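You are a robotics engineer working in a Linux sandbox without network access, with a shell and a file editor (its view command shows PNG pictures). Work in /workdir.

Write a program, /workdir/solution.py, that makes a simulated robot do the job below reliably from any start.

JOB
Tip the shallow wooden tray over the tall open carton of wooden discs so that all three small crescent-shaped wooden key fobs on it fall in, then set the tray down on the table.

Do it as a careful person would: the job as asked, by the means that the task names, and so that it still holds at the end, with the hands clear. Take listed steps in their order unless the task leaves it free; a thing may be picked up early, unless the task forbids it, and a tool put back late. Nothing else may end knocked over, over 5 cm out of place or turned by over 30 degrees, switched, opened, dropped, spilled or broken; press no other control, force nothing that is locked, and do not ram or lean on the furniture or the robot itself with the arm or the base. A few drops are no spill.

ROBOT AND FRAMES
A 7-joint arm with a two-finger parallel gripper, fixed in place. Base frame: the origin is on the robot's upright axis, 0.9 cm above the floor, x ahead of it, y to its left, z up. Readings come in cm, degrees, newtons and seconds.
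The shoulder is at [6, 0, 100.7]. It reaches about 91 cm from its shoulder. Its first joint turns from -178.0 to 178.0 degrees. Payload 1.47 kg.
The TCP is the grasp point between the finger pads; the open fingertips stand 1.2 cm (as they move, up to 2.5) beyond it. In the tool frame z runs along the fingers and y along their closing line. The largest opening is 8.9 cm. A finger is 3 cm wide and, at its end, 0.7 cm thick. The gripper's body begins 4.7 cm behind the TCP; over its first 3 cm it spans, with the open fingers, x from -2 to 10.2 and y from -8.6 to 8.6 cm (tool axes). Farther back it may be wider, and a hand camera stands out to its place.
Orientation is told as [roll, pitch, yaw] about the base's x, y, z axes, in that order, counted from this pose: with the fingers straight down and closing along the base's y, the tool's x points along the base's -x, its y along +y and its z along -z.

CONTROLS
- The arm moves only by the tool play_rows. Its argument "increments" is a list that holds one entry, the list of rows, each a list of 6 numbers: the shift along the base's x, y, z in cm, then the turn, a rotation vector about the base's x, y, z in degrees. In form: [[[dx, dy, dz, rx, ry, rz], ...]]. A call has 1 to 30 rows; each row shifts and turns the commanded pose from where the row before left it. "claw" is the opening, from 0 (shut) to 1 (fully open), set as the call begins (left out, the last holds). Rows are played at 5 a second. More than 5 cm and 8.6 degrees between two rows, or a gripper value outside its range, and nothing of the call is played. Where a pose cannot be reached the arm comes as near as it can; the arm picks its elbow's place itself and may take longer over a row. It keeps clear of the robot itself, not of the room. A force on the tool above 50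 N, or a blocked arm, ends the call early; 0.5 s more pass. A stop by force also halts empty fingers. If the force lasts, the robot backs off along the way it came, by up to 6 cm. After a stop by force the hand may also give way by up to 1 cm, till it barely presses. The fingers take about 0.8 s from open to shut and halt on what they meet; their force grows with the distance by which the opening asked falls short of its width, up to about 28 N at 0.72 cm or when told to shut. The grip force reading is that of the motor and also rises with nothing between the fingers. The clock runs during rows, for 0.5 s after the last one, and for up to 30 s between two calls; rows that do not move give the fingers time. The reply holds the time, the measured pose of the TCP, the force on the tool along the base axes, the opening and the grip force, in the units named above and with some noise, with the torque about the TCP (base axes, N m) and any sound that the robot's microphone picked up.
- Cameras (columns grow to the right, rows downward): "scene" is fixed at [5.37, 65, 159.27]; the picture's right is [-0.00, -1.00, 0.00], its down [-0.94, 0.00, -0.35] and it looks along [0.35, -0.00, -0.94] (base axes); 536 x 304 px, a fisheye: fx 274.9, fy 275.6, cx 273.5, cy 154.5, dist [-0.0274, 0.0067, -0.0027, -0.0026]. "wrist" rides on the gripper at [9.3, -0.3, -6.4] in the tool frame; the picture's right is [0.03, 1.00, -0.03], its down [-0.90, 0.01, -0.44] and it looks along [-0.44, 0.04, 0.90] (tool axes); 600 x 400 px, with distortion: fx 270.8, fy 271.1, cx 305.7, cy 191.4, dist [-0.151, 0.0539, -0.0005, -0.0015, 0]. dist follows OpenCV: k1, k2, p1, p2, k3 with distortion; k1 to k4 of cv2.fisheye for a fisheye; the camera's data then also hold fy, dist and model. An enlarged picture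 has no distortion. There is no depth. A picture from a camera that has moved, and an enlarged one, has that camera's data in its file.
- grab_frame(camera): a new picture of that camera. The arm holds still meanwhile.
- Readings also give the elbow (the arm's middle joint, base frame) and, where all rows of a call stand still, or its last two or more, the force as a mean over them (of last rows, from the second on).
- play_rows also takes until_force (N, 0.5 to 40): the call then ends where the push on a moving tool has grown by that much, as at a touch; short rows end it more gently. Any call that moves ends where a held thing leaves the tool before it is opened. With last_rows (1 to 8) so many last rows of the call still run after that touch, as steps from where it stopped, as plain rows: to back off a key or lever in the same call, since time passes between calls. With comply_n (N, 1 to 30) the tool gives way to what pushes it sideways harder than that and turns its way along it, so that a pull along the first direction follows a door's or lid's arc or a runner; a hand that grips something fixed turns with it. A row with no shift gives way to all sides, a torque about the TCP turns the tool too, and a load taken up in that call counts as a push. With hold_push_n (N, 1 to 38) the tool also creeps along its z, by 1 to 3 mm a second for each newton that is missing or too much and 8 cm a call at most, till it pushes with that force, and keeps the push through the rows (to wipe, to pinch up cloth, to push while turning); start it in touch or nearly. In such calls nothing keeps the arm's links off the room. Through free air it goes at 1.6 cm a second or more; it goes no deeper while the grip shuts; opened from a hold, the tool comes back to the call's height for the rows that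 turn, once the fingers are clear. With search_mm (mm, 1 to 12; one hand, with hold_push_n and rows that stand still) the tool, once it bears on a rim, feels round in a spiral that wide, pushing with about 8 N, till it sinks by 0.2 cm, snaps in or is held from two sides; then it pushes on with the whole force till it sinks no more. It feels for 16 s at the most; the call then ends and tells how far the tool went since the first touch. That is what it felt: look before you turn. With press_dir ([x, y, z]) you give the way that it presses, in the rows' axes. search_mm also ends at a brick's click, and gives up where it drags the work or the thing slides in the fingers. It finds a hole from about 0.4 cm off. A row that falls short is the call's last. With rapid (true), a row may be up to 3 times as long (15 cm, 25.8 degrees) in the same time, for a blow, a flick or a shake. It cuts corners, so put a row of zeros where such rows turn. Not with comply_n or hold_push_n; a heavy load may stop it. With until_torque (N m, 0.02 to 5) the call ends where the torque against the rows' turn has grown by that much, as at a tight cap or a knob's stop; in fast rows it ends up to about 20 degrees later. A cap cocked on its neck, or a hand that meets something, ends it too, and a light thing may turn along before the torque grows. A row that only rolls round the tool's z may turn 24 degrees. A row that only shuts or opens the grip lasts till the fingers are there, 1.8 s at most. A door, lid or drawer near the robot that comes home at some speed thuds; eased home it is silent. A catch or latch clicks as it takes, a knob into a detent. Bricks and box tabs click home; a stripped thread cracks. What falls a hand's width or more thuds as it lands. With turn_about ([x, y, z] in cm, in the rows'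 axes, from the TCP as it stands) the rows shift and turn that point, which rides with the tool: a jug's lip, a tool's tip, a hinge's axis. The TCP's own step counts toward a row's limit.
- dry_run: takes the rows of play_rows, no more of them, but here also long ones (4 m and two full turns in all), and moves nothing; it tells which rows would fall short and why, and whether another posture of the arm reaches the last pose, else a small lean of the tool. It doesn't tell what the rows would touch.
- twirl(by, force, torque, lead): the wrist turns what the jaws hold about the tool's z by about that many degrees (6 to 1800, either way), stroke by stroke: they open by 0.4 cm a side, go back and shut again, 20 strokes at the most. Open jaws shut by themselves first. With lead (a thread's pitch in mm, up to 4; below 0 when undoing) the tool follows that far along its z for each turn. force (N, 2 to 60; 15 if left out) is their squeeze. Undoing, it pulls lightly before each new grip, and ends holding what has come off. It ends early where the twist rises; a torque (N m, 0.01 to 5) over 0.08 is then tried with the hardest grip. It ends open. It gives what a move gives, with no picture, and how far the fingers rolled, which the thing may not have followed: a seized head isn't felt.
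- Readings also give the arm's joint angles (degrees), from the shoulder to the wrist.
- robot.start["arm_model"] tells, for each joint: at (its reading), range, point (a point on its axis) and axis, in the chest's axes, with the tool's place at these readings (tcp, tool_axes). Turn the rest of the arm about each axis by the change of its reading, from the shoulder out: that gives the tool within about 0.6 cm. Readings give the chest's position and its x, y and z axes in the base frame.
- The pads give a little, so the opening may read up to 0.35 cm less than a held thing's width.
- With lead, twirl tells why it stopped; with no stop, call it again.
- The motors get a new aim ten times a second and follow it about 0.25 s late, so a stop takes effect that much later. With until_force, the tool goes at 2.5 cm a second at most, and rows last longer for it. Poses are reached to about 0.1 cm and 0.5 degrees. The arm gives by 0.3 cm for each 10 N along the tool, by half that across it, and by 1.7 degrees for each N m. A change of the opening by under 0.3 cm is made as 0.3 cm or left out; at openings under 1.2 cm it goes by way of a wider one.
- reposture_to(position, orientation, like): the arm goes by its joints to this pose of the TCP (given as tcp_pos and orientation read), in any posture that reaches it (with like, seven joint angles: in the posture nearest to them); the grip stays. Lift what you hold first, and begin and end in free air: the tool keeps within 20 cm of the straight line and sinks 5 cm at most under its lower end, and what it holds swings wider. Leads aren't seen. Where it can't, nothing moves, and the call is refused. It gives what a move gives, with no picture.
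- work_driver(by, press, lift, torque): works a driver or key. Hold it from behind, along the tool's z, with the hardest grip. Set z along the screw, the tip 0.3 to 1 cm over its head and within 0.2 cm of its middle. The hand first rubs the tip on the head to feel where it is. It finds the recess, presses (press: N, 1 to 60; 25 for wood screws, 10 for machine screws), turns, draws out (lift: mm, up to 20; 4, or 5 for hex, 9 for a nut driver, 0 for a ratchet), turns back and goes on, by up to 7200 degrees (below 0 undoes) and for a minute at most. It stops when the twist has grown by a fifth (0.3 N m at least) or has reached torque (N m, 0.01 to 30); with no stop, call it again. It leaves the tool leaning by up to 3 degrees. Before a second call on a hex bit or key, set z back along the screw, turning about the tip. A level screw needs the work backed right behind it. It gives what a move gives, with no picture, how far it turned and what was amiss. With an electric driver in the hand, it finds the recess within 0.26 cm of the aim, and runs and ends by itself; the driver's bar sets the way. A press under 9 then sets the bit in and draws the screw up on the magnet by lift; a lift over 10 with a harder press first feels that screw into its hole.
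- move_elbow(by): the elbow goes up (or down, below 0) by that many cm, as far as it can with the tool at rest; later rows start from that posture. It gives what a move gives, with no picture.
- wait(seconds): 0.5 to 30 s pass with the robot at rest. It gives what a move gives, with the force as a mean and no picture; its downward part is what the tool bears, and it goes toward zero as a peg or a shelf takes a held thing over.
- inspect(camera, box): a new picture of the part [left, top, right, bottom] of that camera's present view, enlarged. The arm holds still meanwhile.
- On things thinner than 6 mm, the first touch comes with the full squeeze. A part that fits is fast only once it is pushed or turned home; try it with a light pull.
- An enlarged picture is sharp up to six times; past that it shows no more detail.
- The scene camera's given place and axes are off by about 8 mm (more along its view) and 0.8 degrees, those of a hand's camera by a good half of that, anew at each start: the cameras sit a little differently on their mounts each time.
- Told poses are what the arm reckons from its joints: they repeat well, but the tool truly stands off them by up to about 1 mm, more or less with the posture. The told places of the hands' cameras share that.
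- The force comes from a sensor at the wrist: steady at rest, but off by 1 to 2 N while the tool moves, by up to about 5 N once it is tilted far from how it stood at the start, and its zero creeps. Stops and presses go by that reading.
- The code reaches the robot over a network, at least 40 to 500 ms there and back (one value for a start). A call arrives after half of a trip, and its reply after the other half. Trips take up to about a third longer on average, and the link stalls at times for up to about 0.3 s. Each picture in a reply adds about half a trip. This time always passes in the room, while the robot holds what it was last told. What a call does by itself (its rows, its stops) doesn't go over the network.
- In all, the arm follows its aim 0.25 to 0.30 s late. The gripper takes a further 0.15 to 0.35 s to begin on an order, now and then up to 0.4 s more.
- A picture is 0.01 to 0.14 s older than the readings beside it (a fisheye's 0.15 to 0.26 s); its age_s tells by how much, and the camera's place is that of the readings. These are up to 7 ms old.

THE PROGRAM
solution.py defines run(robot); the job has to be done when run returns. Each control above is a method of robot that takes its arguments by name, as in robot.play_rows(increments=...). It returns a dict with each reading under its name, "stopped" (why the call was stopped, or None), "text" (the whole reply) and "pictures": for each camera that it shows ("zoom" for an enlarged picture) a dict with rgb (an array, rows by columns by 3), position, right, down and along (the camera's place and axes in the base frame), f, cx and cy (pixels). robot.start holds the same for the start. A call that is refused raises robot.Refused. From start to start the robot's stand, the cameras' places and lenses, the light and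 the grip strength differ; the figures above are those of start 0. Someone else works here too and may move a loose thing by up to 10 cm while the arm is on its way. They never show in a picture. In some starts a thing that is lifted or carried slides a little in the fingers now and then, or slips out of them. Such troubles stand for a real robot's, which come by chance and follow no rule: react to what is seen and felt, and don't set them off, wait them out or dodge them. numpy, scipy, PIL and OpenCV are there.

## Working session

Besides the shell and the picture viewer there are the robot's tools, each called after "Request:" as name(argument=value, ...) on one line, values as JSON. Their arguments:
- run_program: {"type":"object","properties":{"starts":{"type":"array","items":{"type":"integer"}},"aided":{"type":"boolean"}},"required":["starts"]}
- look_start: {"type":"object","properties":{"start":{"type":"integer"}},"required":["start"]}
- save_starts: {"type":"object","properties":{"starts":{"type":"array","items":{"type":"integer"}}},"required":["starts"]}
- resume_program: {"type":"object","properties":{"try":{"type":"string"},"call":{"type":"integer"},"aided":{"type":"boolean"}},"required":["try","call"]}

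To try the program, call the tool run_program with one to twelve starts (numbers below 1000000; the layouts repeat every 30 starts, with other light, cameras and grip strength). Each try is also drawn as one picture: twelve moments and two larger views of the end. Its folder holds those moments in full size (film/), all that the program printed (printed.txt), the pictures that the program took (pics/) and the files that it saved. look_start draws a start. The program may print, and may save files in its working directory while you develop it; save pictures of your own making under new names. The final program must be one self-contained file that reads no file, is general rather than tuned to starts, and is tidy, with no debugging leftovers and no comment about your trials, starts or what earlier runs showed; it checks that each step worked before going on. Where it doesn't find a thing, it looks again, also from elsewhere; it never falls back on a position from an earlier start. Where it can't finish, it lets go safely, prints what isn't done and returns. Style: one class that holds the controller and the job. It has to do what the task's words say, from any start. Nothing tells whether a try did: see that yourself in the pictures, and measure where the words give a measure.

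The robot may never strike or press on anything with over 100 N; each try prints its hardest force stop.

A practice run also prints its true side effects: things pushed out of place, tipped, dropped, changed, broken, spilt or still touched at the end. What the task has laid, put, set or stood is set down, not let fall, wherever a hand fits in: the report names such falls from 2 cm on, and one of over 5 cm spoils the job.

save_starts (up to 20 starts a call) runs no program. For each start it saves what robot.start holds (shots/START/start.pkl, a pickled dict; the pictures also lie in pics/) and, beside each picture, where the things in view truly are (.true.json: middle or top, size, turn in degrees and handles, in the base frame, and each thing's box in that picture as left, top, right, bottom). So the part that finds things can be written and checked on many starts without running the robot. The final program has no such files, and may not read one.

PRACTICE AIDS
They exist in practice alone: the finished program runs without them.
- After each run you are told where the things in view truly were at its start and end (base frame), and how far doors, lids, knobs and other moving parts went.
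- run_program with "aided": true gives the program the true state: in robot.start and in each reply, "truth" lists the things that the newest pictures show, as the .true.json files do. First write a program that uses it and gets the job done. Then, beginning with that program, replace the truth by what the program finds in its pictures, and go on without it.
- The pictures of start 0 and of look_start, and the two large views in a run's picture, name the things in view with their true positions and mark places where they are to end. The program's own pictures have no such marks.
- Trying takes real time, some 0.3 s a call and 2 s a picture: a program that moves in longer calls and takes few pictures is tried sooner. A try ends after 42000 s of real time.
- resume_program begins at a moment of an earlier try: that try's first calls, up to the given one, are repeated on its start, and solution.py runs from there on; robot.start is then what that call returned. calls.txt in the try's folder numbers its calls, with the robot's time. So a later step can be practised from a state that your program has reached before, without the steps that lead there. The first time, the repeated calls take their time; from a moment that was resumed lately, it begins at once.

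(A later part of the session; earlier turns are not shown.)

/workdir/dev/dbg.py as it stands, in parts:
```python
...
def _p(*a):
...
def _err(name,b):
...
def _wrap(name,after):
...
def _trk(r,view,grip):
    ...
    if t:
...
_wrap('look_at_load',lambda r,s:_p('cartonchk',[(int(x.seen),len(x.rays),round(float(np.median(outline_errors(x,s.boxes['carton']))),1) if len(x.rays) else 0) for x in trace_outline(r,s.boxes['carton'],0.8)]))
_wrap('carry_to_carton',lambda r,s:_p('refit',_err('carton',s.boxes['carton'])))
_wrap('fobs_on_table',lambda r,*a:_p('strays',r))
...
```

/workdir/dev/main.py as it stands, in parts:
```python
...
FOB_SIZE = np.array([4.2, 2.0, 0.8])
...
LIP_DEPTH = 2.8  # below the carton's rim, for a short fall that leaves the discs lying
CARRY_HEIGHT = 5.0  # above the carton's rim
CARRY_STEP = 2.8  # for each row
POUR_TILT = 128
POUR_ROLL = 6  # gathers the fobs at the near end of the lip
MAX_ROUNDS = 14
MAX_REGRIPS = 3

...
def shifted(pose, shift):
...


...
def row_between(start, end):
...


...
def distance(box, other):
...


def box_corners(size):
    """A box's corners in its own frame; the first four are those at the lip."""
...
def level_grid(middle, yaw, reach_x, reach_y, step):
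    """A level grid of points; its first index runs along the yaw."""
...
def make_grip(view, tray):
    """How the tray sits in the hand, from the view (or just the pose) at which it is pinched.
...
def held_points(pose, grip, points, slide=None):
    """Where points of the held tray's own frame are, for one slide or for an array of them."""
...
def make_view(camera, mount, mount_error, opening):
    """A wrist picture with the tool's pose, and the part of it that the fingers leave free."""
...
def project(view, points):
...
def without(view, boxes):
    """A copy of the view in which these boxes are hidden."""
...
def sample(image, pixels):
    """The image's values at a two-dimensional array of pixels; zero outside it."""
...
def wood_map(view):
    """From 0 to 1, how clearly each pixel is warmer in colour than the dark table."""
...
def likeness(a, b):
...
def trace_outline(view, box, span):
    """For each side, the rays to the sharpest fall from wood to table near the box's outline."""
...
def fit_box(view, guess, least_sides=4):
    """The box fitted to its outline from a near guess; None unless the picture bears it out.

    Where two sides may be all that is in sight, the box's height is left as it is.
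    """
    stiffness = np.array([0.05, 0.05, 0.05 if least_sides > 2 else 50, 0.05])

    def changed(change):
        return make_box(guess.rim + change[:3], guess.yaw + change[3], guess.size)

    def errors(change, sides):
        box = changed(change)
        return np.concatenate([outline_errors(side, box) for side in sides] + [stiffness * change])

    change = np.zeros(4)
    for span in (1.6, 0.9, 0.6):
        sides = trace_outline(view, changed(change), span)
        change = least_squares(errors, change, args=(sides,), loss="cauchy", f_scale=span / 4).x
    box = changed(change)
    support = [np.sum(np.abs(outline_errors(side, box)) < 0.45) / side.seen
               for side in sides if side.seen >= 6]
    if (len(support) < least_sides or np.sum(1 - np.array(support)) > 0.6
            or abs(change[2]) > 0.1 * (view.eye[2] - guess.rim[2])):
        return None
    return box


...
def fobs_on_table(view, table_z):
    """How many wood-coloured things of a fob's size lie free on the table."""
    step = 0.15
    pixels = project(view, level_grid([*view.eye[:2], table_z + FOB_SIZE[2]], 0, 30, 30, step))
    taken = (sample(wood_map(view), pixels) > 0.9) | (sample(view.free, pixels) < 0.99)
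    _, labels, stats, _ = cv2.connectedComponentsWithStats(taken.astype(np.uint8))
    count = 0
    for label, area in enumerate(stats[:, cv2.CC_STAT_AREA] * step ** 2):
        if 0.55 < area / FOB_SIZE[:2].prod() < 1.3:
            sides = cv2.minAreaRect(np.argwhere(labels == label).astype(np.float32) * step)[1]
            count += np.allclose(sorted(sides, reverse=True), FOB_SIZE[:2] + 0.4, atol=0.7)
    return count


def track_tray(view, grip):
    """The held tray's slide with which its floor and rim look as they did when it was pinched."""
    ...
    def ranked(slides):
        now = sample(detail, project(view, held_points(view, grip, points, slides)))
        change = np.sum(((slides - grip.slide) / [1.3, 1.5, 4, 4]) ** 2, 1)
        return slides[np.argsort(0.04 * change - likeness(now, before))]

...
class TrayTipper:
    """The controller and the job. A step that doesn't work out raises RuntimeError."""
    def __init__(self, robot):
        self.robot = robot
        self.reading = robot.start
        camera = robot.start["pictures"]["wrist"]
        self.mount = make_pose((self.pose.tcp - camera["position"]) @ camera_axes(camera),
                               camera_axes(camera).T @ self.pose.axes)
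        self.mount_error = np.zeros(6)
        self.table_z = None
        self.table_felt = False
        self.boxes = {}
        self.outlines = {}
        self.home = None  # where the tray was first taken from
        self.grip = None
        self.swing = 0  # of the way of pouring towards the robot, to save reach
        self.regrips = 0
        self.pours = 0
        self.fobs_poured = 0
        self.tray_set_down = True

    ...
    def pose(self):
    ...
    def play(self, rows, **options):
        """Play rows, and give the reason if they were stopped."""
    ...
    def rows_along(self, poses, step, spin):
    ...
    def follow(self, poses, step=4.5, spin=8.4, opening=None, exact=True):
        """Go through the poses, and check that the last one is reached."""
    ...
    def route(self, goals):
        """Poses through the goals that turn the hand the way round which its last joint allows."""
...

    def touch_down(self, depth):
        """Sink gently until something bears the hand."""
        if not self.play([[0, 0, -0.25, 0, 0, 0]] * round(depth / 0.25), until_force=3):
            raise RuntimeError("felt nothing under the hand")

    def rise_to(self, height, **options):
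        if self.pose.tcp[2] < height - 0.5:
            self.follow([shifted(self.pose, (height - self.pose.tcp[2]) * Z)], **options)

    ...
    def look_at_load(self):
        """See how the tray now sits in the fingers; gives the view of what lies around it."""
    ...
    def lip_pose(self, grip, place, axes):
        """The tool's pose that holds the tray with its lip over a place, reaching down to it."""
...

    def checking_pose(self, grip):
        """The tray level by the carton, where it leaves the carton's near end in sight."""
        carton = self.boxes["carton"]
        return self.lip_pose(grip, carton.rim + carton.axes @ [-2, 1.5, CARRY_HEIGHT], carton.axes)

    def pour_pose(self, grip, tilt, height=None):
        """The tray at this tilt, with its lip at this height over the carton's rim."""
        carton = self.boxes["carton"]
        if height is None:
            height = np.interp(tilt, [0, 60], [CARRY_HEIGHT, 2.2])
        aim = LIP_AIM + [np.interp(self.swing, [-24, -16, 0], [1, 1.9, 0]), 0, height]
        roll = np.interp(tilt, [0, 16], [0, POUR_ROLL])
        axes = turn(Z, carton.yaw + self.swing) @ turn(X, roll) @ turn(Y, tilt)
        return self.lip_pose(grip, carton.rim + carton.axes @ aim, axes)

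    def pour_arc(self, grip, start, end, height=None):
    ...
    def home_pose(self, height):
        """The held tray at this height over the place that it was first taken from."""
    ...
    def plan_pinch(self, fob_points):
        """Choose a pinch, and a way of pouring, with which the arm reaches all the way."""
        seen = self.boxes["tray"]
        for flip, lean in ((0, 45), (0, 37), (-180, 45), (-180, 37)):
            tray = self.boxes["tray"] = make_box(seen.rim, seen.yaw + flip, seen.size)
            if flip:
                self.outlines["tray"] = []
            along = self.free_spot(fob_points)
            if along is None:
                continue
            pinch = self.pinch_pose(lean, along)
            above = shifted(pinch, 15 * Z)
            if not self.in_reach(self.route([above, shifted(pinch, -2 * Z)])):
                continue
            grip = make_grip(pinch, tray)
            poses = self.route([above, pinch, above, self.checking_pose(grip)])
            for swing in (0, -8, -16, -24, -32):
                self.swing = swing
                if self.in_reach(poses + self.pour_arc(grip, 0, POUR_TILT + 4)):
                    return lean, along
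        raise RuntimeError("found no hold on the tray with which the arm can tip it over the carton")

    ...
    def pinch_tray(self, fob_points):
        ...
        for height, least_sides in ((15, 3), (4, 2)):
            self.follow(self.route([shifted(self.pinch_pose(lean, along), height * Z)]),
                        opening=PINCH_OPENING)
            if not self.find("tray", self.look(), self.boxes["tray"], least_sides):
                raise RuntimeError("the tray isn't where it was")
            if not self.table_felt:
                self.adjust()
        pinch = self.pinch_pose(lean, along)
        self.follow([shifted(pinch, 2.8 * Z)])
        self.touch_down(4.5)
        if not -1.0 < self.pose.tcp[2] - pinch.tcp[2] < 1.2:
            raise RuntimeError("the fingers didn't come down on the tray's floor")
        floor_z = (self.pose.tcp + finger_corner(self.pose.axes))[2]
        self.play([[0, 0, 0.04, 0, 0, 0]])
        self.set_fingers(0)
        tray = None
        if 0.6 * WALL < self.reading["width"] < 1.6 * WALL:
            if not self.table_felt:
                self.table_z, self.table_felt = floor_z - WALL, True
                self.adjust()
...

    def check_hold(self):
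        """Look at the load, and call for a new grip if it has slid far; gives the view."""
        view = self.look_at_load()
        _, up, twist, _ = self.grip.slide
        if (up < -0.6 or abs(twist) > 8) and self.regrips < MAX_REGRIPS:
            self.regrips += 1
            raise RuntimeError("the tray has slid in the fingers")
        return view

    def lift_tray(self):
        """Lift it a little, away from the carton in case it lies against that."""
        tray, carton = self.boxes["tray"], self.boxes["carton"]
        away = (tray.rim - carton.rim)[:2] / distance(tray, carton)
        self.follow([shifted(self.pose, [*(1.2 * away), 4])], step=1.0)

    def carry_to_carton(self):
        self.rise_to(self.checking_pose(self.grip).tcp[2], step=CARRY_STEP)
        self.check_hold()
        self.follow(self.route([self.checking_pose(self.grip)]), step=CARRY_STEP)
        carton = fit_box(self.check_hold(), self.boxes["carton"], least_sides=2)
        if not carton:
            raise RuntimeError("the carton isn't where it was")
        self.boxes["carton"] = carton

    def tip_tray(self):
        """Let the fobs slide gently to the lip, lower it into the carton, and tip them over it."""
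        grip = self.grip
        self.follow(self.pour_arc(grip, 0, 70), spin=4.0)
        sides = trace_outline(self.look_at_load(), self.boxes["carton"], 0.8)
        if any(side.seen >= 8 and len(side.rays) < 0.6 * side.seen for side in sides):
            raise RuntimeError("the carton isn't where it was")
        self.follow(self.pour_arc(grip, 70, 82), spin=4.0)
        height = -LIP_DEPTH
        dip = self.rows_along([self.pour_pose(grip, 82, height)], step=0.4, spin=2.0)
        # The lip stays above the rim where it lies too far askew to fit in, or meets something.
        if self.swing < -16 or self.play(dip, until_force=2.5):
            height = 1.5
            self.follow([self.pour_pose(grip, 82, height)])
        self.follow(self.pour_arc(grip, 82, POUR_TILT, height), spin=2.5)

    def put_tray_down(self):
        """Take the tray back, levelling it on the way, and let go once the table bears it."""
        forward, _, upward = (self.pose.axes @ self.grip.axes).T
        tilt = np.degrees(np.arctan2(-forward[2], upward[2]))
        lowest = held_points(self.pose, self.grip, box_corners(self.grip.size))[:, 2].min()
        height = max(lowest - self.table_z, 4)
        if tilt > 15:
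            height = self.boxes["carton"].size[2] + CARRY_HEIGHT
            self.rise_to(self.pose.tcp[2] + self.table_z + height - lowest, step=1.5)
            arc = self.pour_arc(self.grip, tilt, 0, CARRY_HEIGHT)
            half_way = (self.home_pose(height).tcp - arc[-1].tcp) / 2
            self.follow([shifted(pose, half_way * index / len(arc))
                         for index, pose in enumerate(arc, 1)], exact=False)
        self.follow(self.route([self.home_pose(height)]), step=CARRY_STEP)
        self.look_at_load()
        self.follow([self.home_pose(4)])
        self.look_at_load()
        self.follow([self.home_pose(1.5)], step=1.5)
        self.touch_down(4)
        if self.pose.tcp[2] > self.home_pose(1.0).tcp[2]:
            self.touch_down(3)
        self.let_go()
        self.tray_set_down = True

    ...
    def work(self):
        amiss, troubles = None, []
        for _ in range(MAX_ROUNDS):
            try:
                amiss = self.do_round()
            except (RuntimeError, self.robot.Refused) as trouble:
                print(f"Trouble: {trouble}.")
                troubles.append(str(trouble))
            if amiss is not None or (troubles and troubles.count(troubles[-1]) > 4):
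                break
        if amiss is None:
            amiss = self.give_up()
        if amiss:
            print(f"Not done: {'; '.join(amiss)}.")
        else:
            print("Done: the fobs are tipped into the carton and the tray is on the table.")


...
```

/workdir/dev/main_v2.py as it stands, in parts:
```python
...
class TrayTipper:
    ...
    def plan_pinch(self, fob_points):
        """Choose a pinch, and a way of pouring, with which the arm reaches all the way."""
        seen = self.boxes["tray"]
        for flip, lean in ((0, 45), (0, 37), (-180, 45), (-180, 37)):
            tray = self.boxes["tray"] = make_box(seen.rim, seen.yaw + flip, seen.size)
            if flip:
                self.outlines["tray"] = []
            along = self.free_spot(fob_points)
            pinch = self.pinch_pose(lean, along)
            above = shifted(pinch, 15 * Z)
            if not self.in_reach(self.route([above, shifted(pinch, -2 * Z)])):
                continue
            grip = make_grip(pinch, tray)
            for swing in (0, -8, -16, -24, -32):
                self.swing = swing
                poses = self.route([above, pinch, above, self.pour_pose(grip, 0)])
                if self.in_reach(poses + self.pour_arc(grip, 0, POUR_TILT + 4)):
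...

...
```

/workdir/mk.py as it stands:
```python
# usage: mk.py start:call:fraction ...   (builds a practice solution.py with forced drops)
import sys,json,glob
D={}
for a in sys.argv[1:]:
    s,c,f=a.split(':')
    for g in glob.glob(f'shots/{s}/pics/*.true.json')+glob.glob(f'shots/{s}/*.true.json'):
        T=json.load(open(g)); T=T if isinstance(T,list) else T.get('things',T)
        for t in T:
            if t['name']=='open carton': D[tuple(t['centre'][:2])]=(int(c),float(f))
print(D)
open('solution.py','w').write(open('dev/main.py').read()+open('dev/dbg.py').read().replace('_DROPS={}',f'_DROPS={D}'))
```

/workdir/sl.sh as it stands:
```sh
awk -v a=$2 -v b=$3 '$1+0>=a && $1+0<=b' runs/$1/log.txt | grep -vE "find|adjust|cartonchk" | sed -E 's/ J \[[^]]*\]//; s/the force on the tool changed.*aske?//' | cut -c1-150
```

```bash
cd /workdir && python3 - <<'EOF'
s=open('dev/main.py').read()
def rep(a,b):
    global s
    assert s.count(a)==1,(s.count(a),a)
    s=s.replace(a,b)
def between(a,b,new):
    global s
    i=s.index(a); j=s.index(b,i); s=s[:i]+new+s[j:]
between('CARRY_HEIGHT = 5.0','POUR_TILT = 128','''RIM_CLEARANCE = 3.5
CARRY_HEIGHT = 4.0  # over the table; a slip does little harm from there
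CARRY_STEP = 2.8  # for each row
''')
rep('MAX_ROUNDS = 14\nMAX_REGRIPS = 3','MAX_ROUNDS = 16\nMAX_REGRIPS = 5\nMAX_REPEATS = 6  # of one and the same trouble')
rep('troubles.count(troubles[-1]) > 4','troubles.count(troubles[-1]) == MAX_REPEATS')
rep('[-2, 1.5, CARRY_HEIGHT]','[-2, 1.5, RIM_CLEARANCE]')
rep('[CARRY_HEIGHT, 2.2]','[RIM_CLEARANCE, 2.2]')
rep('''        self.regrips = 0
''','''        self.low_way_blocked = False
        self.regrips = 0
''')
between('    def touch_down(self, depth):','    def rise_to(','''    def sink(self, depth):
        """Sink gently, and tell whether something bore the hand within that depth."""
        return bool(self.play([[0, 0, -0.25, 0, 0, 0]] * round(depth / 0.25), until_force=3))

    def touch_down(self, depth):
        if not self.sink(depth):
            raise RuntimeError("felt nothing under the hand")

''')
rep('''        self.follow([shifted(pinch, 2.8 * Z)])
        self.touch_down(4.5)
''','''        self.follow([shifted(pinch, 2.8 * Z)])
        # Going no deeper than needed keeps a tray that juts over the table's edge from tipping.
        self.sink(3.0 if self.table_felt else 4.5)
''')
rep('''    def checking_pose(self, grip):
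        """The tray level by the carton, where it leaves the carton's near end in sight."""
''','''    def side_pose(self, height):
        """The held tray at this height over the table, beside the carton's near end."""
        carton = self.boxes["carton"]
        lip = carton.size * [-0.5, -0.4, -1] + [-3, 0, height]
        return self.lip_pose(self.grip, carton.rim + carton.axes @ lip, carton.axes)

    def has_low_way(self, pose):
        """Whether the held tray can stay low between this pose and the carton's side."""
        carton = self.boxes["carton"]
        corners = (held_points(pose, self.grip, box_corners(self.grip.size)) - carton.rim) @ carton.axes
        spin = np.linalg.norm(row_between(pose, self.side_pose(CARRY_HEIGHT))[3:])
        return not self.low_way_blocked and corners[:, 0].max() < -carton.size[0] / 2 and spin < 50

    def checking_pose(self, grip):
        """The tray level at the carton's mouth, where it leaves the near end in sight."""
''')
between('    def check_hold(self):','    def tip_tray(self):','''    def check_hold(self):
        """Look at the load, and call for a new grip if it has slid far."""
        self.look_at_load()
        _, up, twist, _ = self.grip.slide
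        if (up < -0.5 or abs(twist) > 8) and self.regrips < MAX_REGRIPS:
            self.regrips += 1
            raise RuntimeError("the tray has slid in the fingers")

    def lift_tray(self):
        """Lift it a little, away from the carton in case it lies against that."""
        tray, carton = self.boxes["tray"], self.boxes["carton"]
        away = (tray.rim - carton.rim)[:2] / distance(tray, carton)
        self.follow([shifted(self.pose, [*(1.2 * away), CARRY_HEIGHT])], step=1.0)

    def carry_to_carton(self):
        """Feel the way low over the table, rise beside the carton, and see that it is there."""
        if self.has_low_way(self.pose):
            way = self.rows_along([self.side_pose(CARRY_HEIGHT)], step=1.0, spin=3.0)
            if self.play(way + [np.zeros(6)], until_force=3):
                self.low_way_blocked = True
                raise RuntimeError("the tray met something on its way")
            self.check_hold()
        self.rise_to(self.checking_pose(self.grip).tcp[2], step=CARRY_STEP)
        self.check_hold()
        self.follow(self.route([self.checking_pose(self.grip)]), step=CARRY_STEP)
        carton = fit_box(self.look_at_load(), self.boxes["carton"], least_sides=2)
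        if not carton:
            raise RuntimeError("the carton isn't where it was")
        self.boxes["carton"] = carton

''')
between('    def put_tray_down(self):','        self.follow([self.home_pose(1.5)]','''    def load_height(self):
        lowest = held_points(self.pose, self.grip, box_corners(self.grip.size))[:, 2].min()
        return lowest - self.table_z

    def bring_tray_down(self, pose_at):
        """Clear the carton, level the tray on the way to a place, and sink there."""
        height = self.boxes["carton"].size[2] + RIM_CLEARANCE
        self.rise_to(self.pose.tcp[2] + height - self.load_height(), step=1.5)
        forward, _, upward = (self.pose.axes @ self.grip.axes).T
        tilt = np.degrees(np.arctan2(-forward[2], upward[2]))
        if tilt > 15:
            arc = self.pour_arc(self.grip, tilt, 0, RIM_CLEARANCE)
            step = (self.side_pose(height).tcp - arc[-1].tcp) / len(arc)
            self.follow([shifted(pose, count * step) for count, pose in enumerate(arc, 1)], exact=False)
        self.look_at_load()
        self.follow(self.route([pose_at(height), pose_at(CARRY_HEIGHT)]), step=CARRY_STEP)

    def put_tray_down(self):
        """Take the tray back to its place, and let go once the table bears it."""
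        if not self.has_low_way(self.home_pose(CARRY_HEIGHT)):
            self.bring_tray_down(self.home_pose)
        elif self.load_height() > CARRY_HEIGHT + 2 or not self.has_low_way(self.pose):
            self.bring_tray_down(self.side_pose)
        self.follow([self.home_pose(CARRY_HEIGHT)], step=CARRY_STEP)
        self.look_at_load()
''')
open('dev/main.py','w').write(s)
EOF
grep -n "CARRY_HEIGHT\|RIM_CLEAR" dev/main.py; python3 mk.py
```

```text
38:RIM_CLEARANCE = 3.5
39:CARRY_HEIGHT = 4.0  # over the table; a slip does little harm from there
633:        spin = np.linalg.norm(row_between(pose, self.side_pose(CARRY_HEIGHT))[3:])
639:        return self.lip_pose(grip, carton.rim + carton.axes @ [-2, 1.5, RIM_CLEARANCE], carton.axes)
645:            height = np.interp(tilt, [0, 60], [RIM_CLEARANCE, 2.2])
745:        self.follow([shifted(self.pose, [*(1.2 * away), CARRY_HEIGHT])], step=1.0)
750:            way = self.rows_along([self.side_pose(CARRY_HEIGHT)], step=1.0, spin=3.0)
785:        height = self.boxes["carton"].size[2] + RIM_CLEARANCE
790:            arc = self.pour_arc(self.grip, tilt, 0, RIM_CLEARANCE)
794:        self.follow(self.route([pose_at(height), pose_at(CARRY_HEIGHT)]), step=CARRY_STEP)
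798:        if not self.has_low_way(self.home_pose(CARRY_HEIGHT)):
800:        elif self.load_height() > CARRY_HEIGHT + 2 or not self.has_low_way(self.pose):
802:        self.follow([self.home_pose(CARRY_HEIGHT)], step=CARRY_STEP)
{}
```

Request:
run_program(starts=[21], aided=true)

```text
start 21: the program ran to its end; ended at 120 s after 77 calls; force stops 0; side effects: none; picture: runs/018_start21/film.png
truly, at the start (base frame, cm): wooden drying tray middle [22.4, 49.4, 78.4], turned -70.0 degrees; open carton middle [51.5, 38.5, 84.0], turned -49.0 degrees; wooden key fob middle [22.5, 49.3, 78.2], turned 20.0 degrees; wooden key fob middle [21.1, 53.1, 78.2], turned 20.0 degrees; wooden key fob middle [23.8, 45.6, 78.2], turned 20.0 degrees; white tape strip middle [48.8, 35.7, 85.4], turned 16.0 degrees
truly, at the end (base frame, cm): wooden drying tray middle [22.4, 49.5, 78.4], turned -71.0 degrees; open carton middle [51.5, 38.5, 84.0], turned -49.0 degrees; wooden key fob middle [46.9, 30.8, 84.4], turned -37.0 degrees; wooden key fob middle [50.6, 32.0, 84.5], turned 41.0 degrees; wooden key fob middle [52.4, 34.5, 84.9], turned 18.0 degrees
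Trouble: the tray left the fingers.
Not done: a fob seems to lie on the table.
```

```bash
cd /workdir && sh sl.sh 018_start21 26 115; grep -h cartonchk runs/018_start21/log.txt; ls runs/018_start21/*_v.pkl | tail -4
```

```text
 26.3   mv 3 [15.74, 47.86, 80.66] [-0.1, 44.7, 109.4] 0.48 26.2   [22.4, 49.4, 78.4]
 28.1   mv 6 [14.69, 48.31, 84.73] [-0.1, 44.7, 109.4] 0.0 20.9 stopped in row 6: the held thing left the tool; the commanded pose is   [21.0, 49.5, 7
 30.1 TROUBLE the tray left the fingers
 30.1   mv 4 [14.68, 48.24, 96.76] [-0.1, 44.7, 109.4] 0.0 20.3   [21.0, 49.5, 78.4]
 31.6   mv 21 [20.27, 46.12, 98.47] [0.0, 33.4, -107.3] 8.9 0.2   [21.0, 49.5, 78.4]
 36.6   mv 9 [48.58, 35.8, 109.86] [-0.1, 33.7, -139.7] 8.9 0.1   [21.0, 49.5, 78.4]
 39.5 elbow [6.81, 0.3, 130.5] [44.0, -8.7, -3.8, 118.5, -0.5, 36.5, 0.0] None clock: 40.9 | tcp_pos: [48.57, 35.81, 109.84] | orientation: [-0.1, 33.
 40.9 fobs 3 3014
 40.9 plan (45, 0) 0
 40.9   mv 16 [14.34, 47.9, 95.64] [-0.1, 45.2, 109.3] 3.04 0.0   [21.0, 49.5, 78.4]
 45.4   mv 4 [14.43, 47.93, 84.51] [0.2, 44.9, 109.1] 3.04 0.1   [21.0, 49.5, 78.4]
 47.1   mv 2 [14.37, 47.95, 83.43] [-0.3, 45.1, 109.2] 3.04 0.0   [21.0, 49.5, 78.4]
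 48.4   mv 12 [14.44, 47.92, 80.62] [-0.3, 45.1, 109.2] 3.04 0.1 stopped in row 12:   [21.0, 49.5, 78.4]
 51.8   mv 1 [14.44, 47.92, 80.63] [-0.3, 45.1, 109.2] 3.04 0.0   [21.0, 49.5, 78.4]
 52.7   mv 3 [14.45, 47.93, 80.65] [-0.3, 45.1, 109.2] 0.48 26.4   [21.1, 49.5, 78.4]
 54.6   mv 6 [13.27, 48.33, 84.65] [-0.1, 45.1, 109.3] 0.51 26.2   [19.9, 49.9, 82.4]
 56.7   mv 17 [27.6, 43.04, 84.67] [0.0, 44.9, 130.4] 0.51 26.3   [33.2, 46.8, 82.4]
 63.7 track [-0.   0.   0.1 -0.3] true shift [ 0.   -0.07  0.02] err [-0.02  0.07 -0.01] tilt 0
 63.7   mv 6 [27.66, 43.08, 97.66] [0.0, 44.9, 130.4] 0.51 26.9   [33.3, 46.9, 95.4]
 66.5 track [-0.   0.1  0.  -0.3] true shift [-0.   -0.03  0.03] err [ 0.    0.03 -0.01] tilt 0
 66.5   mv 6 [39.14, 44.72, 97.61] [0.0, 45.2, 130.8] 0.51 26.6   [44.7, 48.6, 95.3]
 69.3 track [-0.   0.  -0.1 -0.2] true shift [-0.08 -0.03  0.05] err [ 0.07  0.03 -0.07] tilt 0
 69.3 refit [ 0.04 -0.08  0.11 -0.46]
 69.3   mv 21 [42.69, 35.59, 104.28] [-6.8, -25.2, 133.3] 0.48 26.6   [46.5, 41.8, 103.3]
 75.1 track [-0.1 -0.3 -1.  -0.7] true shift [ 0.08 -0.01 -0.42] err [-0.13  0.    0.04] tilt 70
 75.1   mv 5 [44.28, 33.57, 104.09] [-7.6, -37.6, 135.0] 0.48 26.8   [47.8, 39.9, 103.6]
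 77.7   mv 13 [44.38, 33.56, 99.05] [-7.6, -37.5, 135.5] 0.48 27.2   [47.8, 40.0, 98.6]
 81.0   mv 22 [49.72, 27.82, 95.54] [-47.1, -81.7, 177.3] 0.51 26.9   [53.1, 34.1, 97.3]
 86.1   mv 6 [49.74, 27.81, 101.8] [-46.9, -81.7, 177.1] 0.51 27.0   [53.1, 34.0, 103.5]
 87.9   mv 19 [27.76, 42.95, 98.15] [-0.5, 44.3, 130.4] 0.51 27.0   [33.6, 46.5, 95.4]
 92.5 track [ 0.5 -0.3 -0.9 -0.4] true shift [ 0.39 -0.06 -0.47] err [0.16 0.06 0.09] tilt 2
 92.5   mv 7 [27.39, 43.41, 85.07] [0.5, 44.1, 131.0] 0.51 26.9   [33.2, 46.9, 82.2]
 95.4   mv 6 [15.57, 48.3, 85.05] [-0.1, 44.2, 109.4] 0.51 26.5   [22.3, 49.5, 82.3]
 97.3 track [ 0.5 -0.3 -1.5 -0.7] true shift [ 0.39 -0.05 -0.46] err [0.08 0.04 0.06] tilt 2
 97.3   mv 3 [15.59, 48.17, 82.75] [-0.2, 43.3, 109.4] 0.51 26.5   [22.3, 49.4, 80.0]
 99.5   mv 16 [15.67, 48.22, 81.12] [-0.3, 43.2, 109.3] 0.48 27.0 stopped in row 9:   [22.4, 49.5, 78.4]
101.9   mv 3 [15.67, 48.22, 81.12] [-0.3, 43.2, 109.3] 3.01 0.0   [22.4, 49.5, 78.4]
103.8   mv 5 [15.62, 48.21, 96.79] [-0.2, 43.4, 109.4] 3.01 0.1   [22.4, 49.5, 78.4]
105.5   mv 21 [21.42, 45.65, 98.29] [0.1, 33.6, -108.4] 8.9 0.1   [22.4, 49.5, 78.4]
110.5   mv 8 [48.6, 35.6, 109.82] [0.2, 33.7, -139.7] 8.9 0.1   [22.4, 49.5, 78.4]
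113.3 fobs 0 0
113.3 strays 0
113.3 strays 1
113.3   mv 2 [48.58, 35.89, 109.79] [-0.3, 33.3, -139.9] 8.9 0.0   [22.4, 49.5, 78.4]
114.9   mv 3 [48.58, 35.85, 118.03] [-0.2, 33.3, -139.9] 8.9 0.1   [22.4, 49.5, 78.4]
 63.7 cartonchk [(0, 0, 0), (0, 0, 0), (0, 0, 0), (6, 6, -0.0)]
 66.5 cartonchk [(0, 0, 0), (0, 0, 0), (0, 0, 0), (0, 0, 0)]
 69.3 cartonchk [(0, 0, 0), (6, 6, -0.1), (0, 0, 0), (30, 30, 0.1)]
 75.1 cartonchk [(0, 0, 0), (0, 0, 0), (3, 3, -0.2), (12, 12, 0.0)]
 92.5 cartonchk [(0, 0, 0), (0, 0, 0), (0, 0, 0), (0, 0, 0)]
 97.3 cartonchk [(0, 0, 0), (0, 0, 0), (0, 0, 0), (0, 0, 0)]
runs/018_start21/18_v.pkl
runs/018_start21/19_v.pkl
runs/018_start21/20_v.pkl
runs/018_start21/21_v.pkl
```

```bash
cd /workdir && cat > t9.py <<'EOF'
import sys,glob,pickle,numpy as np,cv2
sys.path.insert(0,'dev')
from main import *
np.set_printoptions(precision=2,suppress=True,linewidth=200)
def load(f):
    d=pickle.load(open(f,'rb')); v=make_view(d['camera'],d['mount'],d['me'],d['w']); return d,v
if __name__=='__main__':
    d,v=load('runs/018_start21/20_v.pkl'); v=without(v,d['boxes'].values())
    px=project(v, level_grid([*v.eye[:2], d['table_z'] + FOB_SIZE[2]], 0, 30, 30, 0.15))
    a=sample(v.rgb,px)[...,::-1]; t=(sample(wood_map(v),px)>0.9)*255.+(sample(v.free,px)<0.99)*100
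    d2,v2=load('runs/018_start21/15_v.pkl')
    cv2.imwrite('m.png',np.hstack([a[:400],np.dstack([t]*3)[:400],v2.rgb[...,::-1]]))
    for s in range(40):
        st=pickle.load(open(f'shots/{s}/start.pkl','rb')); j=TrayTipper(SimpleNamespace(start=st)); c=st['pictures']['wrist']
        print(s,-j.mount.axes.T@j.mount.tcp,round(np.degrees(np.arctan2(-j.mount.axes[2,0],j.mount.axes[2,2]))),round(c['f']),round(c['cy']),end=' | ' if s%3<2 else '\n')
EOF
python3 t9.py
```

```text
0 [ 9.29 -0.29 -6.48] 26 271 191 | 1 [ 8.44  0.15 -6.16] 26 358 202 | 2 [ 8.82 -0.51 -6.55] 26 285 195
3 [ 8.53 -0.32 -6.13] 31 300 207 | 4 [ 8.8   0.57 -6.62] 32 284 191 | 5 [ 8.79  0.5  -6.54] 34 288 196
6 [ 9.   -0.22 -6.26] 31 331 191 | 7 [ 9.01 -0.48 -6.49] 35 267 192 | 8 [ 9.11  0.59 -6.31] 28 292 190
9 [ 8.88  0.5  -6.16] 36 292 193 | 10 [ 9.4   0.65 -6.44] 30 331 200 | 11 [ 8.82  0.47 -6.11] 29 322 195
12 [ 9.09 -0.23 -6.29] 34 308 212 | 13 [ 9.01  0.17 -6.26] 30 329 204 | 14 [ 9.2  -0.62 -6.41] 30 312 196
15 [ 9.04  0.07 -6.31] 35 312 194 | 16 [ 8.91 -0.05 -6.32] 34 324 208 | 17 [ 9.37  0.21 -6.59] 29 302 196
18 [ 9.32 -0.59 -6.59] 34 319 194 | 19 [ 8.57  0.03 -6.05] 32 281 194 | 20 [ 8.91 -0.06 -6.37] 30 303 207
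21 [ 8.9  -0.14 -6.12] 34 356 205 | 22 [ 8.53  0.61 -6.2 ] 33 319 204 | 23 [ 9.08 -0.49 -6.27] 33 288 202
24 [ 8.95 -0.09 -6.63] 34 332 204 | 25 [ 9.24  0.52 -6.33] 32 312 202 | 26 [ 8.78  0.41 -6.22] 27 313 197
27 [ 8.96 -0.15 -6.3 ] 36 367 206 | 28 [ 8.78 -0.16 -6.08] 29 304 189 | 29 [ 8.95  0.51 -6.31] 34 338 202
30 [ 8.72 -0.11 -6.66] 33 323 193 | 31 [ 9.36 -0.09 -6.68] 28 329 200 | 32 [ 8.45  0.23 -6.09] 29 342 208
33 [ 8.6  -0.09 -6.56] 33 331 198 | 34 [ 9.59 -0.2  -6.62] 27 332 201 | 35 [ 9.08 -0.06 -6.7 ] 32 317 197
36 [ 8.73  0.35 -6.1 ] 30 336 208 | 37 [ 8.55  0.16 -6.33] 28 305 192 | 38 [ 8.91  0.05 -6.29] 34 341 208
39 [ 8.98  0.49 -6.23] 35 291 203 | [ WARN:0@0.314] global loadsave.cpp:1063 imwrite_ Unsupported depth image for selected encoder is fallbacked to CV_8U.
```

View /workdir/m.png

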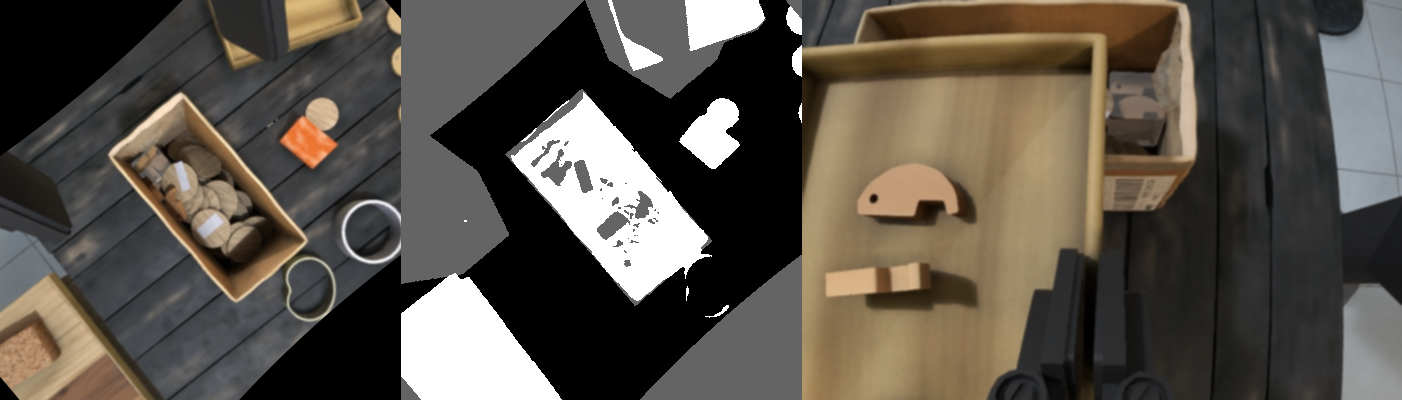

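```bash
cd /workdir && cat > ed.py <<'EOF'
s=open('dev/main.py').read()
def rep(a,b):
    global s
    assert s.count(a)==1,(s.count(a),a)
    s=s.replace(a,b)
def between(a,b,new):
    global s
    i=s.index(a); j=s.index(b,i); s=s[:i]+new+s[j:]
def save(): open('dev/main.py','w').write(s)
EOF
python3 - <<'EOF'
from ed import *
between('    def checking_pose(self, grip):','    def pour_pose(','')
rep('above, self.checking_pose(grip)]','above, self.pour_pose(grip, 0)]')
between('        self.rise_to(self.checking_pose(self.grip)','    def tip_tray','''        self.rise_to(self.pour_pose(self.grip, 0).tcp[2], step=CARRY_STEP)
        self.check_hold()
        self.follow(self.route([self.pour_pose(self.grip, 0)]), step=CARRY_STEP)
        self.check_carton()

''')
between('        sides = trace_outline(self.look_at_load()','        self.follow(self.pour_arc(grip, 70, 82)','''        self.check_carton()
''')
rep('''    def lift_tray(self):''','''    def check_carton(self):
        """Look at the load, and see that the carton's rim runs past it where it should."""
        carton = self.boxes["carton"]
        seen = fit_box(self.look_at_load(), carton, least_sides=0)
        # A place that was doubted before has since been borne out by a full view from above.
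        if not any(box and distance(box, carton) < 1 for box in (seen, self.doubted_carton)):
            self.doubted_carton = carton
            raise RuntimeError("the carton isn't where it was")

    def lift_tray(self):''')
rep('''        self.low_way_blocked = False
        self.regrips''','''        self.low_way_blocked = False
        self.doubted_carton = None
        self.regrips''')
rep('''np.sum(1 - np.array(support)) > 0.6
''','''np.sum(1 - np.array(support)) > min(0.6, len(support) / 4)
''')
rep('''    Where two sides may be all that is in sight, the box's height is left as it is.''','''    Where fewer than three sides may be in sight, the box's height is left as it is.''')
rep('''    _, labels, stats, _ = cv2.connectedComponentsWithStats(taken.astype(np.uint8))''','''    taken = np.pad(taken.astype(np.uint8), 1, constant_values=1)
    _, labels, stats, _ = cv2.connectedComponentsWithStats(taken)''')
rep('CARRY_HEIGHT = 4.0','CARRY_HEIGHT = 3.0')
save()
EOF
cat > t10.py <<'EOF'
# offline tracker benchmark
from t9 import *
import re,os,main
from multiprocessing import Pool
def one(r):
    ns=sorted(int(os.path.basename(f)[:-8]) for f in glob.glob(r+'/*_trk.pkl')); out=[]
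    for n in ns:
        if n-1 not in ns:
            d,v=load(f'{r}/{n-1:02d}_v.pkl'); tray=fit_box(v,d['boxes']['tray'],2)
            if tray is None: print('nofit',r,n); return out
            grip=make_grip(v,tray)
        d,v=load(f'{r}/{n:02d}_trk.pkl'); grip.slide=track_tray(v,grip)
        t=[t for t in d['truth'] or [] if t['name']=='wooden drying tray']
        if not t: continue
        A=v.axes@grip.axes; c=np.array([[0,0,-1.1]])
        e=(held_points(v,grip,c)[0]-t[0]['centre'])@A
        out.append((r,n,grip.slide,(t[0]['centre']-held_points(v,grip,c,np.zeros(4))[0])@A,e))
    return out
if __name__=='__main__':
    cv2.setNumThreads(1)
    R=[x for o in Pool(4).map(one,sys.argv[1:]) for x in o]
    E=np.array([np.abs(x[4]).max() for x in R]); print(len(E),np.percentile(E,[50,90,97,100]))
    for x in R:
        if np.abs(x[4]).max()>0.4: print(*x)
EOF
python3 t10.py runs/01[4-8]_*
python3 - <<'EOF'
from ed import *
rep('''        return slides[np.argsort(0.04 * change - likeness(now, before))]''','''        through_fingers = slides[:, 1] > 0.15
        return slides[np.argsort(0.04 * change + through_fingers - likeness(now, before))]''')
save()
EOF
python3 t10.py runs/01[4-8]_*
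```

```text
136 [0.12 0.23 0.43 1.14]
runs/014_start3 12 [ 0.19 -0.48  2.48 -1.05] [ 0.15 -0.09 -1.02] [0.02 0.08 0.43]
runs/016_start22 13 [ 2.1  -1.99 -3.75 -0.92] [ 1.46 -0.24 -1.58] [ 0.68  0.23 -0.52]
runs/016_start22 14 [ 1.89 -2.04 -4.57 -5.32] [ 1.37 -0.32 -2.09] [ 0.57  0.25 -0.58]
runs/016_start29 19 [-0.31  0.44  1.91  0.27] [ 0.05  0.04 -0.33] [-0.37 -0.04  0.8 ]
runs/016_start29 20 [-0.32  0.85  4.14  0.01] [ 0.05  0.02 -0.29] [-0.41 -0.02  1.14]
136 [0.12 0.21 0.32 0.68]
runs/014_start3 12 [ 0.19 -0.5   2.43 -0.98] [ 0.15 -0.09 -1.02] [0.03 0.09 0.41]
runs/016_start22 13 [ 2.1  -2.01 -3.77 -0.81] [ 1.46 -0.24 -1.58] [ 0.68  0.23 -0.52]
runs/016_start22 14 [ 1.86 -2.01 -4.64 -5.46] [ 1.37 -0.32 -2.09] [ 0.55  0.25 -0.56]
```

```bash
cd /workdir && python3 - <<'EOF'
d=open('dev/dbg.py').read()
d=d.replace("_wrap('carry_to_carton',lambda r,s:_p('refit',_err('carton',s.boxes['carton'])))","_wrap('fit_box',lambda r,v,g,least_sides=4:least_sides or _p('refit',r and round(distance(r,g),2)))")
open('dev/dbg.py','w').write(d)
EOF
python3 mk.py
```

```text
{}
```

Request:
run_program(starts=[24], aided=true)

```text
start 24: the program ran to its end; ended at 129 s after 90 calls; force stops 0; side effects: none; picture: runs/019_start24/film.png
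truly, at the start (base frame, cm): wooden drying tray middle [20.0, 49.8, 79.2], turned -48.0 degrees; open carton middle [50.0, 45.4, 84.9], turned -41.0 degrees; wooden key fob middle [20.1, 49.7, 79.0], turned 42.0 degrees; wooden key fob middle [17.4, 52.7, 79.0], turned 42.0 degrees; wooden key fob middle [22.7, 46.7, 79.0], turned 42.0 degrees
truly, at the end (base frame, cm): wooden drying tray middle [19.9, 49.9, 79.2], turned -48.0 degrees; open carton middle [50.0, 45.4, 84.9], turned -41.0 degrees; wooden key fob middle [55.2, 45.8, 85.9], turned 65.0 degrees; wooden key fob middle [47.5, 37.4, 85.0], turned 56.0 degrees; wooden key fob middle [52.8, 43.1, 85.8], turned 69.0 degrees
Trouble: the tray left the fingers.
Done: the fobs are tipped into the carton and the tray is on the table.
```

Request:
run_program(starts=[27,30,31,32,33,34,35,36,37,38,39,40], aided=true)

```text
start 27: the program ran to its end; ended at 112 s after 82 calls; force stops 0; side effects: none; picture: runs/020_start27/film.png
truly, at the start (base frame, cm): wooden drying tray middle [18.1, 51.4, 78.0], turned -30.0 degrees; open carton middle [49.1, 41.6, 83.7], turned -46.0 degrees; wooden key fob middle [18.2, 51.3, 77.8], turned 60.0 degrees; wooden key fob middle [14.8, 53.3, 77.8], turned 60.0 degrees; wooden key fob middle [21.7, 49.3, 77.8], turned 60.0 degrees
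truly, at the end (base frame, cm): wooden drying tray middle [18.0, 51.4, 78.0], turned -30.0 degrees; open carton middle [49.1, 41.6, 83.7], turned -46.0 degrees; wooden key fob middle [44.8, 34.2, 84.2], turned -31.0 degrees; wooden key fob middle [46.7, 36.0, 83.8], turned -9.0 degrees
Done: the fobs are tipped into the carton and the tray is on the table.

start 30: the program ran to its end; ended at 111 s after 64 calls; force stops 0; side effects: none; picture: runs/020_start30/film.png
truly, at the start (base frame, cm): wooden drying tray middle [24.0, 50.3, 77.7], turned -43.0 degrees; open carton middle [56.0, 42.8, 83.3], turned -43.0 degrees; wooden key fob middle [24.0, 50.3, 77.5], turned 47.0 degrees; wooden key fob middle [21.1, 53.0, 77.5], turned 47.0 degrees; wooden key fob middle [26.9, 47.5, 77.5], turned 47.0 degrees
truly, at the end (base frame, cm): wooden drying tray middle [24.1, 50.3, 77.7], turned -43.0 degrees; open carton middle [56.0, 42.8, 83.3], turned -43.0 degrees
Done: the fobs are tipped into the carton and the tray is on the table.

start 31: the program ran to its end; ended at 178 s after 115 calls; force stops 0; side effects: none; picture: runs/020_start31/film.png
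truly, at the start (base frame, cm): wooden drying tray middle [18.5, 47.7, 78.0], turned -43.0 degrees; open carton middle [49.9, 43.4, 83.6], turned -39.0 degrees; wooden key fob middle [18.6, 47.6, 77.8], turned 47.0 degrees; wooden key fob middle [15.7, 50.4, 77.8], turned 47.0 degrees; wooden key fob middle [21.5, 44.9, 77.8], turned 47.0 degrees
truly, at the end (base frame, cm): wooden drying tray middle [18.5, 47.9, 78.0], turned -44.0 degrees; open carton middle [49.9, 43.4, 83.6], turned -39.0 degrees
Trouble: the tray has slid in the fingers.
Trouble: the tray left the fingers.
Done: the fobs are tipped into the carton and the tray is on the table.

start 32: the program ran to its end; ended at 127 s after 81 calls; force stops 0; side effects: none; picture: runs/020_start32/film.png
truly, at the start (base frame, cm): wooden drying tray middle [35.2, 46.3, 78.5], turned -43.0 degrees; open carton middle [62.5, 37.5, 84.1], turned -49.0 degrees; wooden key fob middle [35.3, 46.2, 78.3], turned 47.0 degrees; wooden key fob middle [32.4, 49.0, 78.3], turned 47.0 degrees; wooden key fob middle [38.2, 43.5, 78.3], turned 47.0 degrees
truly, at the end (base frame, cm): wooden drying tray middle [35.3, 46.3, 78.5], turned -43.0 degrees; open carton middle [62.5, 37.5, 84.1], turned -49.0 degrees; wooden key fob middle [63.2, 33.2, 85.0], turned 46.0 degrees; wooden key fob middle [59.1, 29.7, 83.9], turned 42.0 degrees; wooden key fob middle [60.7, 31.8, 85.2], turned -19.0 degrees
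Done: the fobs are tipped into the carton and the tray is on the table.

start 33: the program ran to its end; ended at 93 s after 63 calls; force stops 0; side effects: none; picture: runs/020_start33/film.png
truly, at the start (base frame, cm): wooden drying tray middle [19.8, 56.1, 78.9], turned -36.0 degrees; open carton middle [50.9, 49.7, 84.5], turned -42.0 degrees; wooden key fob middle [19.8, 56.0, 78.7], turned 54.0 degrees; wooden key fob middle [16.6, 58.4, 78.7], turned 54.0 degrees; wooden key fob middle [23.1, 53.7, 78.7], turned 54.0 degrees
truly, at the end (base frame, cm): wooden drying tray middle [19.7, 56.1, 78.9], turned -36.0 degrees; open carton middle [50.9, 49.7, 84.5], turned -42.0 degrees; wooden key fob middle [47.2, 42.6, 84.2], turned 34.0 degrees; wooden key fob middle [50.6, 43.9, 84.9], turned 48.0 degrees; wooden key fob middle [50.6, 45.9, 85.8], turned 27.0 degrees
Done: the fobs are tipped into the carton and the tray is on the table.

start 34: the program ran to its end; ended at 114 s after 64 calls; force stops 0; side effects: none; picture: runs/020_start34/film.png
truly, at the start (base frame, cm): wooden drying tray middle [17.8, 56.3, 78.6], turned -60.0 degrees; open carton middle [50.2, 50.9, 84.3], turned -38.0 degrees; wooden key fob middle [17.9, 56.2, 78.4], turned 30.0 degrees; wooden key fob middle [15.9, 59.7, 78.4], turned 30.0 degrees; wooden key fob middle [19.9, 52.7, 78.4], turned 30.0 degrees
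truly, at the end (base frame, cm): wooden drying tray middle [17.7, 56.2, 78.6], turned -60.0 degrees; open carton middle [50.2, 50.9, 84.3], turned -38.0 degrees; wooden key fob middle [49.5, 44.6, 84.6], turned 16.0 degrees; wooden key fob middle [52.7, 48.3, 85.2], turned 76.0 degrees
Done: the fobs are tipped into the carton and the tray is on the table.

start 35: the program ran to its end; ended at 113 s after 63 calls; force stops 0; side effects: none; picture: runs/020_start35/film.png
truly, at the start (base frame, cm): wooden drying tray middle [22.2, 53.4, 77.8], turned -36.0 degrees; open carton middle [49.1, 47.7, 83.4], turned -42.0 degrees; wooden key fob middle [22.3, 53.3, 77.6], turned 54.0 degrees; wooden key fob middle [19.1, 55.7, 77.6], turned 54.0 degrees; wooden key fob middle [25.5, 51.0, 77.6], turned 54.0 degrees
truly, at the end (base frame, cm): wooden drying tray middle [22.2, 53.4, 77.8], turned -36.0 degrees; open carton middle [49.1, 47.7, 83.4], turned -42.0 degrees; wooden key fob middle [49.1, 42.5, 84.0], turned 73.0 degrees; wooden key fob middle [50.0, 45.8, 85.1], turned 50.0 degrees
Done: the fobs are tipped into the carton and the tray is on the table.

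start 36: the program ran to its end; ended at 100 s after 70 calls; force stops 0; side effects: none; picture: runs/020_start36/film.png
truly, at the start (base frame, cm): wooden drying tray middle [27.8, 48.2, 78.3], turned -38.0 degrees; open carton middle [56.2, 40.3, 84.0], turned -48.0 degrees; wooden key fob middle [27.9, 48.2, 78.1], turned 52.0 degrees; wooden key fob middle [24.7, 50.7, 78.1], turned 52.0 degrees; wooden key fob middle [31.0, 45.7, 78.1], turned 52.0 degrees
truly, at the end (base frame, cm): wooden drying tray middle [27.8, 48.2, 78.3], turned -39.0 degrees; open carton middle [56.2, 40.3, 84.0], turned -48.0 degrees
Done: the fobs are tipped into the carton and the tray is on the table.

start 37: the program ran to its end; ended at 159 s after 116 calls; force stops 0; side effects: none; picture: runs/020_start37/film.png
truly, at the start (base frame, cm): wooden drying tray middle [12.9, 51.9, 78.8], turned -22.0 degrees; open carton middle [44.7, 47.0, 84.4], turned -37.0 degrees; wooden key fob middle [13.0, 51.9, 78.6], turned 68.0 degrees; wooden key fob middle [9.3, 53.4, 78.6], turned 68.0 degrees; wooden key fob middle [16.7, 50.4, 78.6], turned 68.0 degrees
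truly, at the end (base frame, cm): wooden drying tray middle [12.6, 52.1, 78.8], turned -23.0 degrees; open carton middle [44.7, 47.0, 84.4], turned -37.0 degrees
Trouble: the tray left the fingers.
Trouble: the tray left the fingers.
Trouble: the tray left the fingers.
Done: the fobs are tipped into the carton and the tray is on the table.

start 38: the program ran to its end; ended at 160 s after 127 calls; force stops 0; side effects: blank tape tipped; blank was pushed out of place; picture: runs/020_start38/film.png
truly, at the start (base frame, cm): wooden drying tray middle [19.8, 52.4, 78.5], turned -48.0 degrees; open carton middle [50.9, 46.2, 84.1], turned -42.0 degrees; wooden key fob middle [19.9, 52.3, 78.3], turned 42.0 degrees; wooden key fob middle [17.2, 55.3, 78.3], turned 42.0 degrees; wooden key fob middle [22.6, 49.4, 78.3], turned 42.0 degrees
truly, at the end (base frame, cm): wooden drying tray middle [20.0, 52.4, 78.5], turned -48.0 degrees; open carton middle [50.9, 46.2, 84.1], turned -42.0 degrees; wooden key fob middle [49.7, 38.5, 84.5], turned 45.0 degrees; wooden key fob middle [54.5, 43.7, 85.0], turned 48.0 degrees
Trouble: the tray left the fingers.
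Trouble: the tray left the fingers.
Trouble: the tray left the fingers.
Done: the fobs are tipped into the carton and the tray is on the table.

start 39: the program ran to its end; ended at 91 s after 63 calls; force stops 0; side effects: none; picture: runs/020_start39/film.png
truly, at the start (base frame, cm): wooden drying tray middle [21.2, 54.4, 78.4], turned -47.0 degrees; open carton middle [50.8, 49.9, 84.0], turned -36.0 degrees; wooden key fob middle [21.2, 54.3, 78.2], turned 43.0 degrees; wooden key fob middle [18.5, 57.2, 78.2], turned 43.0 degrees; wooden key fob middle [24.0, 51.4, 78.2], turned 43.0 degrees
truly, at the end (base frame, cm): wooden drying tray middle [21.2, 54.5, 78.4], turned -47.0 degrees; open carton middle [50.8, 49.9, 84.0], turned -36.0 degrees; wooden key fob middle [47.8, 41.5, 84.3], turned 7.0 degrees; wooden key fob middle [50.5, 42.9, 84.3], turned -128.0 degrees; wooden key fob middle [52.4, 45.7, 84.9], turned 39.0 degrees
Done: the fobs are tipped into the carton and the tray is on the table.

start 40: the program ran to its end; ended at 151 s after 78 calls; force stops 0; side effects: none; picture: runs/020_start40/film.png
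truly, at the start (base frame, cm): wooden drying tray middle [22.1, 54.2, 78.2], turned -35.0 degrees; open carton middle [51.2, 50.7, 83.8], turned -40.0 degrees; wooden key fob middle [22.2, 54.1, 78.0], turned 55.0 degrees; wooden key fob middle [18.9, 56.4, 78.0], turned 55.0 degrees; wooden key fob middle [25.5, 51.9, 78.0], turned 55.0 degrees
truly, at the end (base frame, cm): wooden drying tray middle [22.2, 54.3, 78.2], turned -34.0 degrees; open carton middle [51.2, 50.7, 83.8], turned -40.0 degrees
Trouble: the tray left the fingers.
Done: the fobs are tipped into the carton and the tray is on the table.
```

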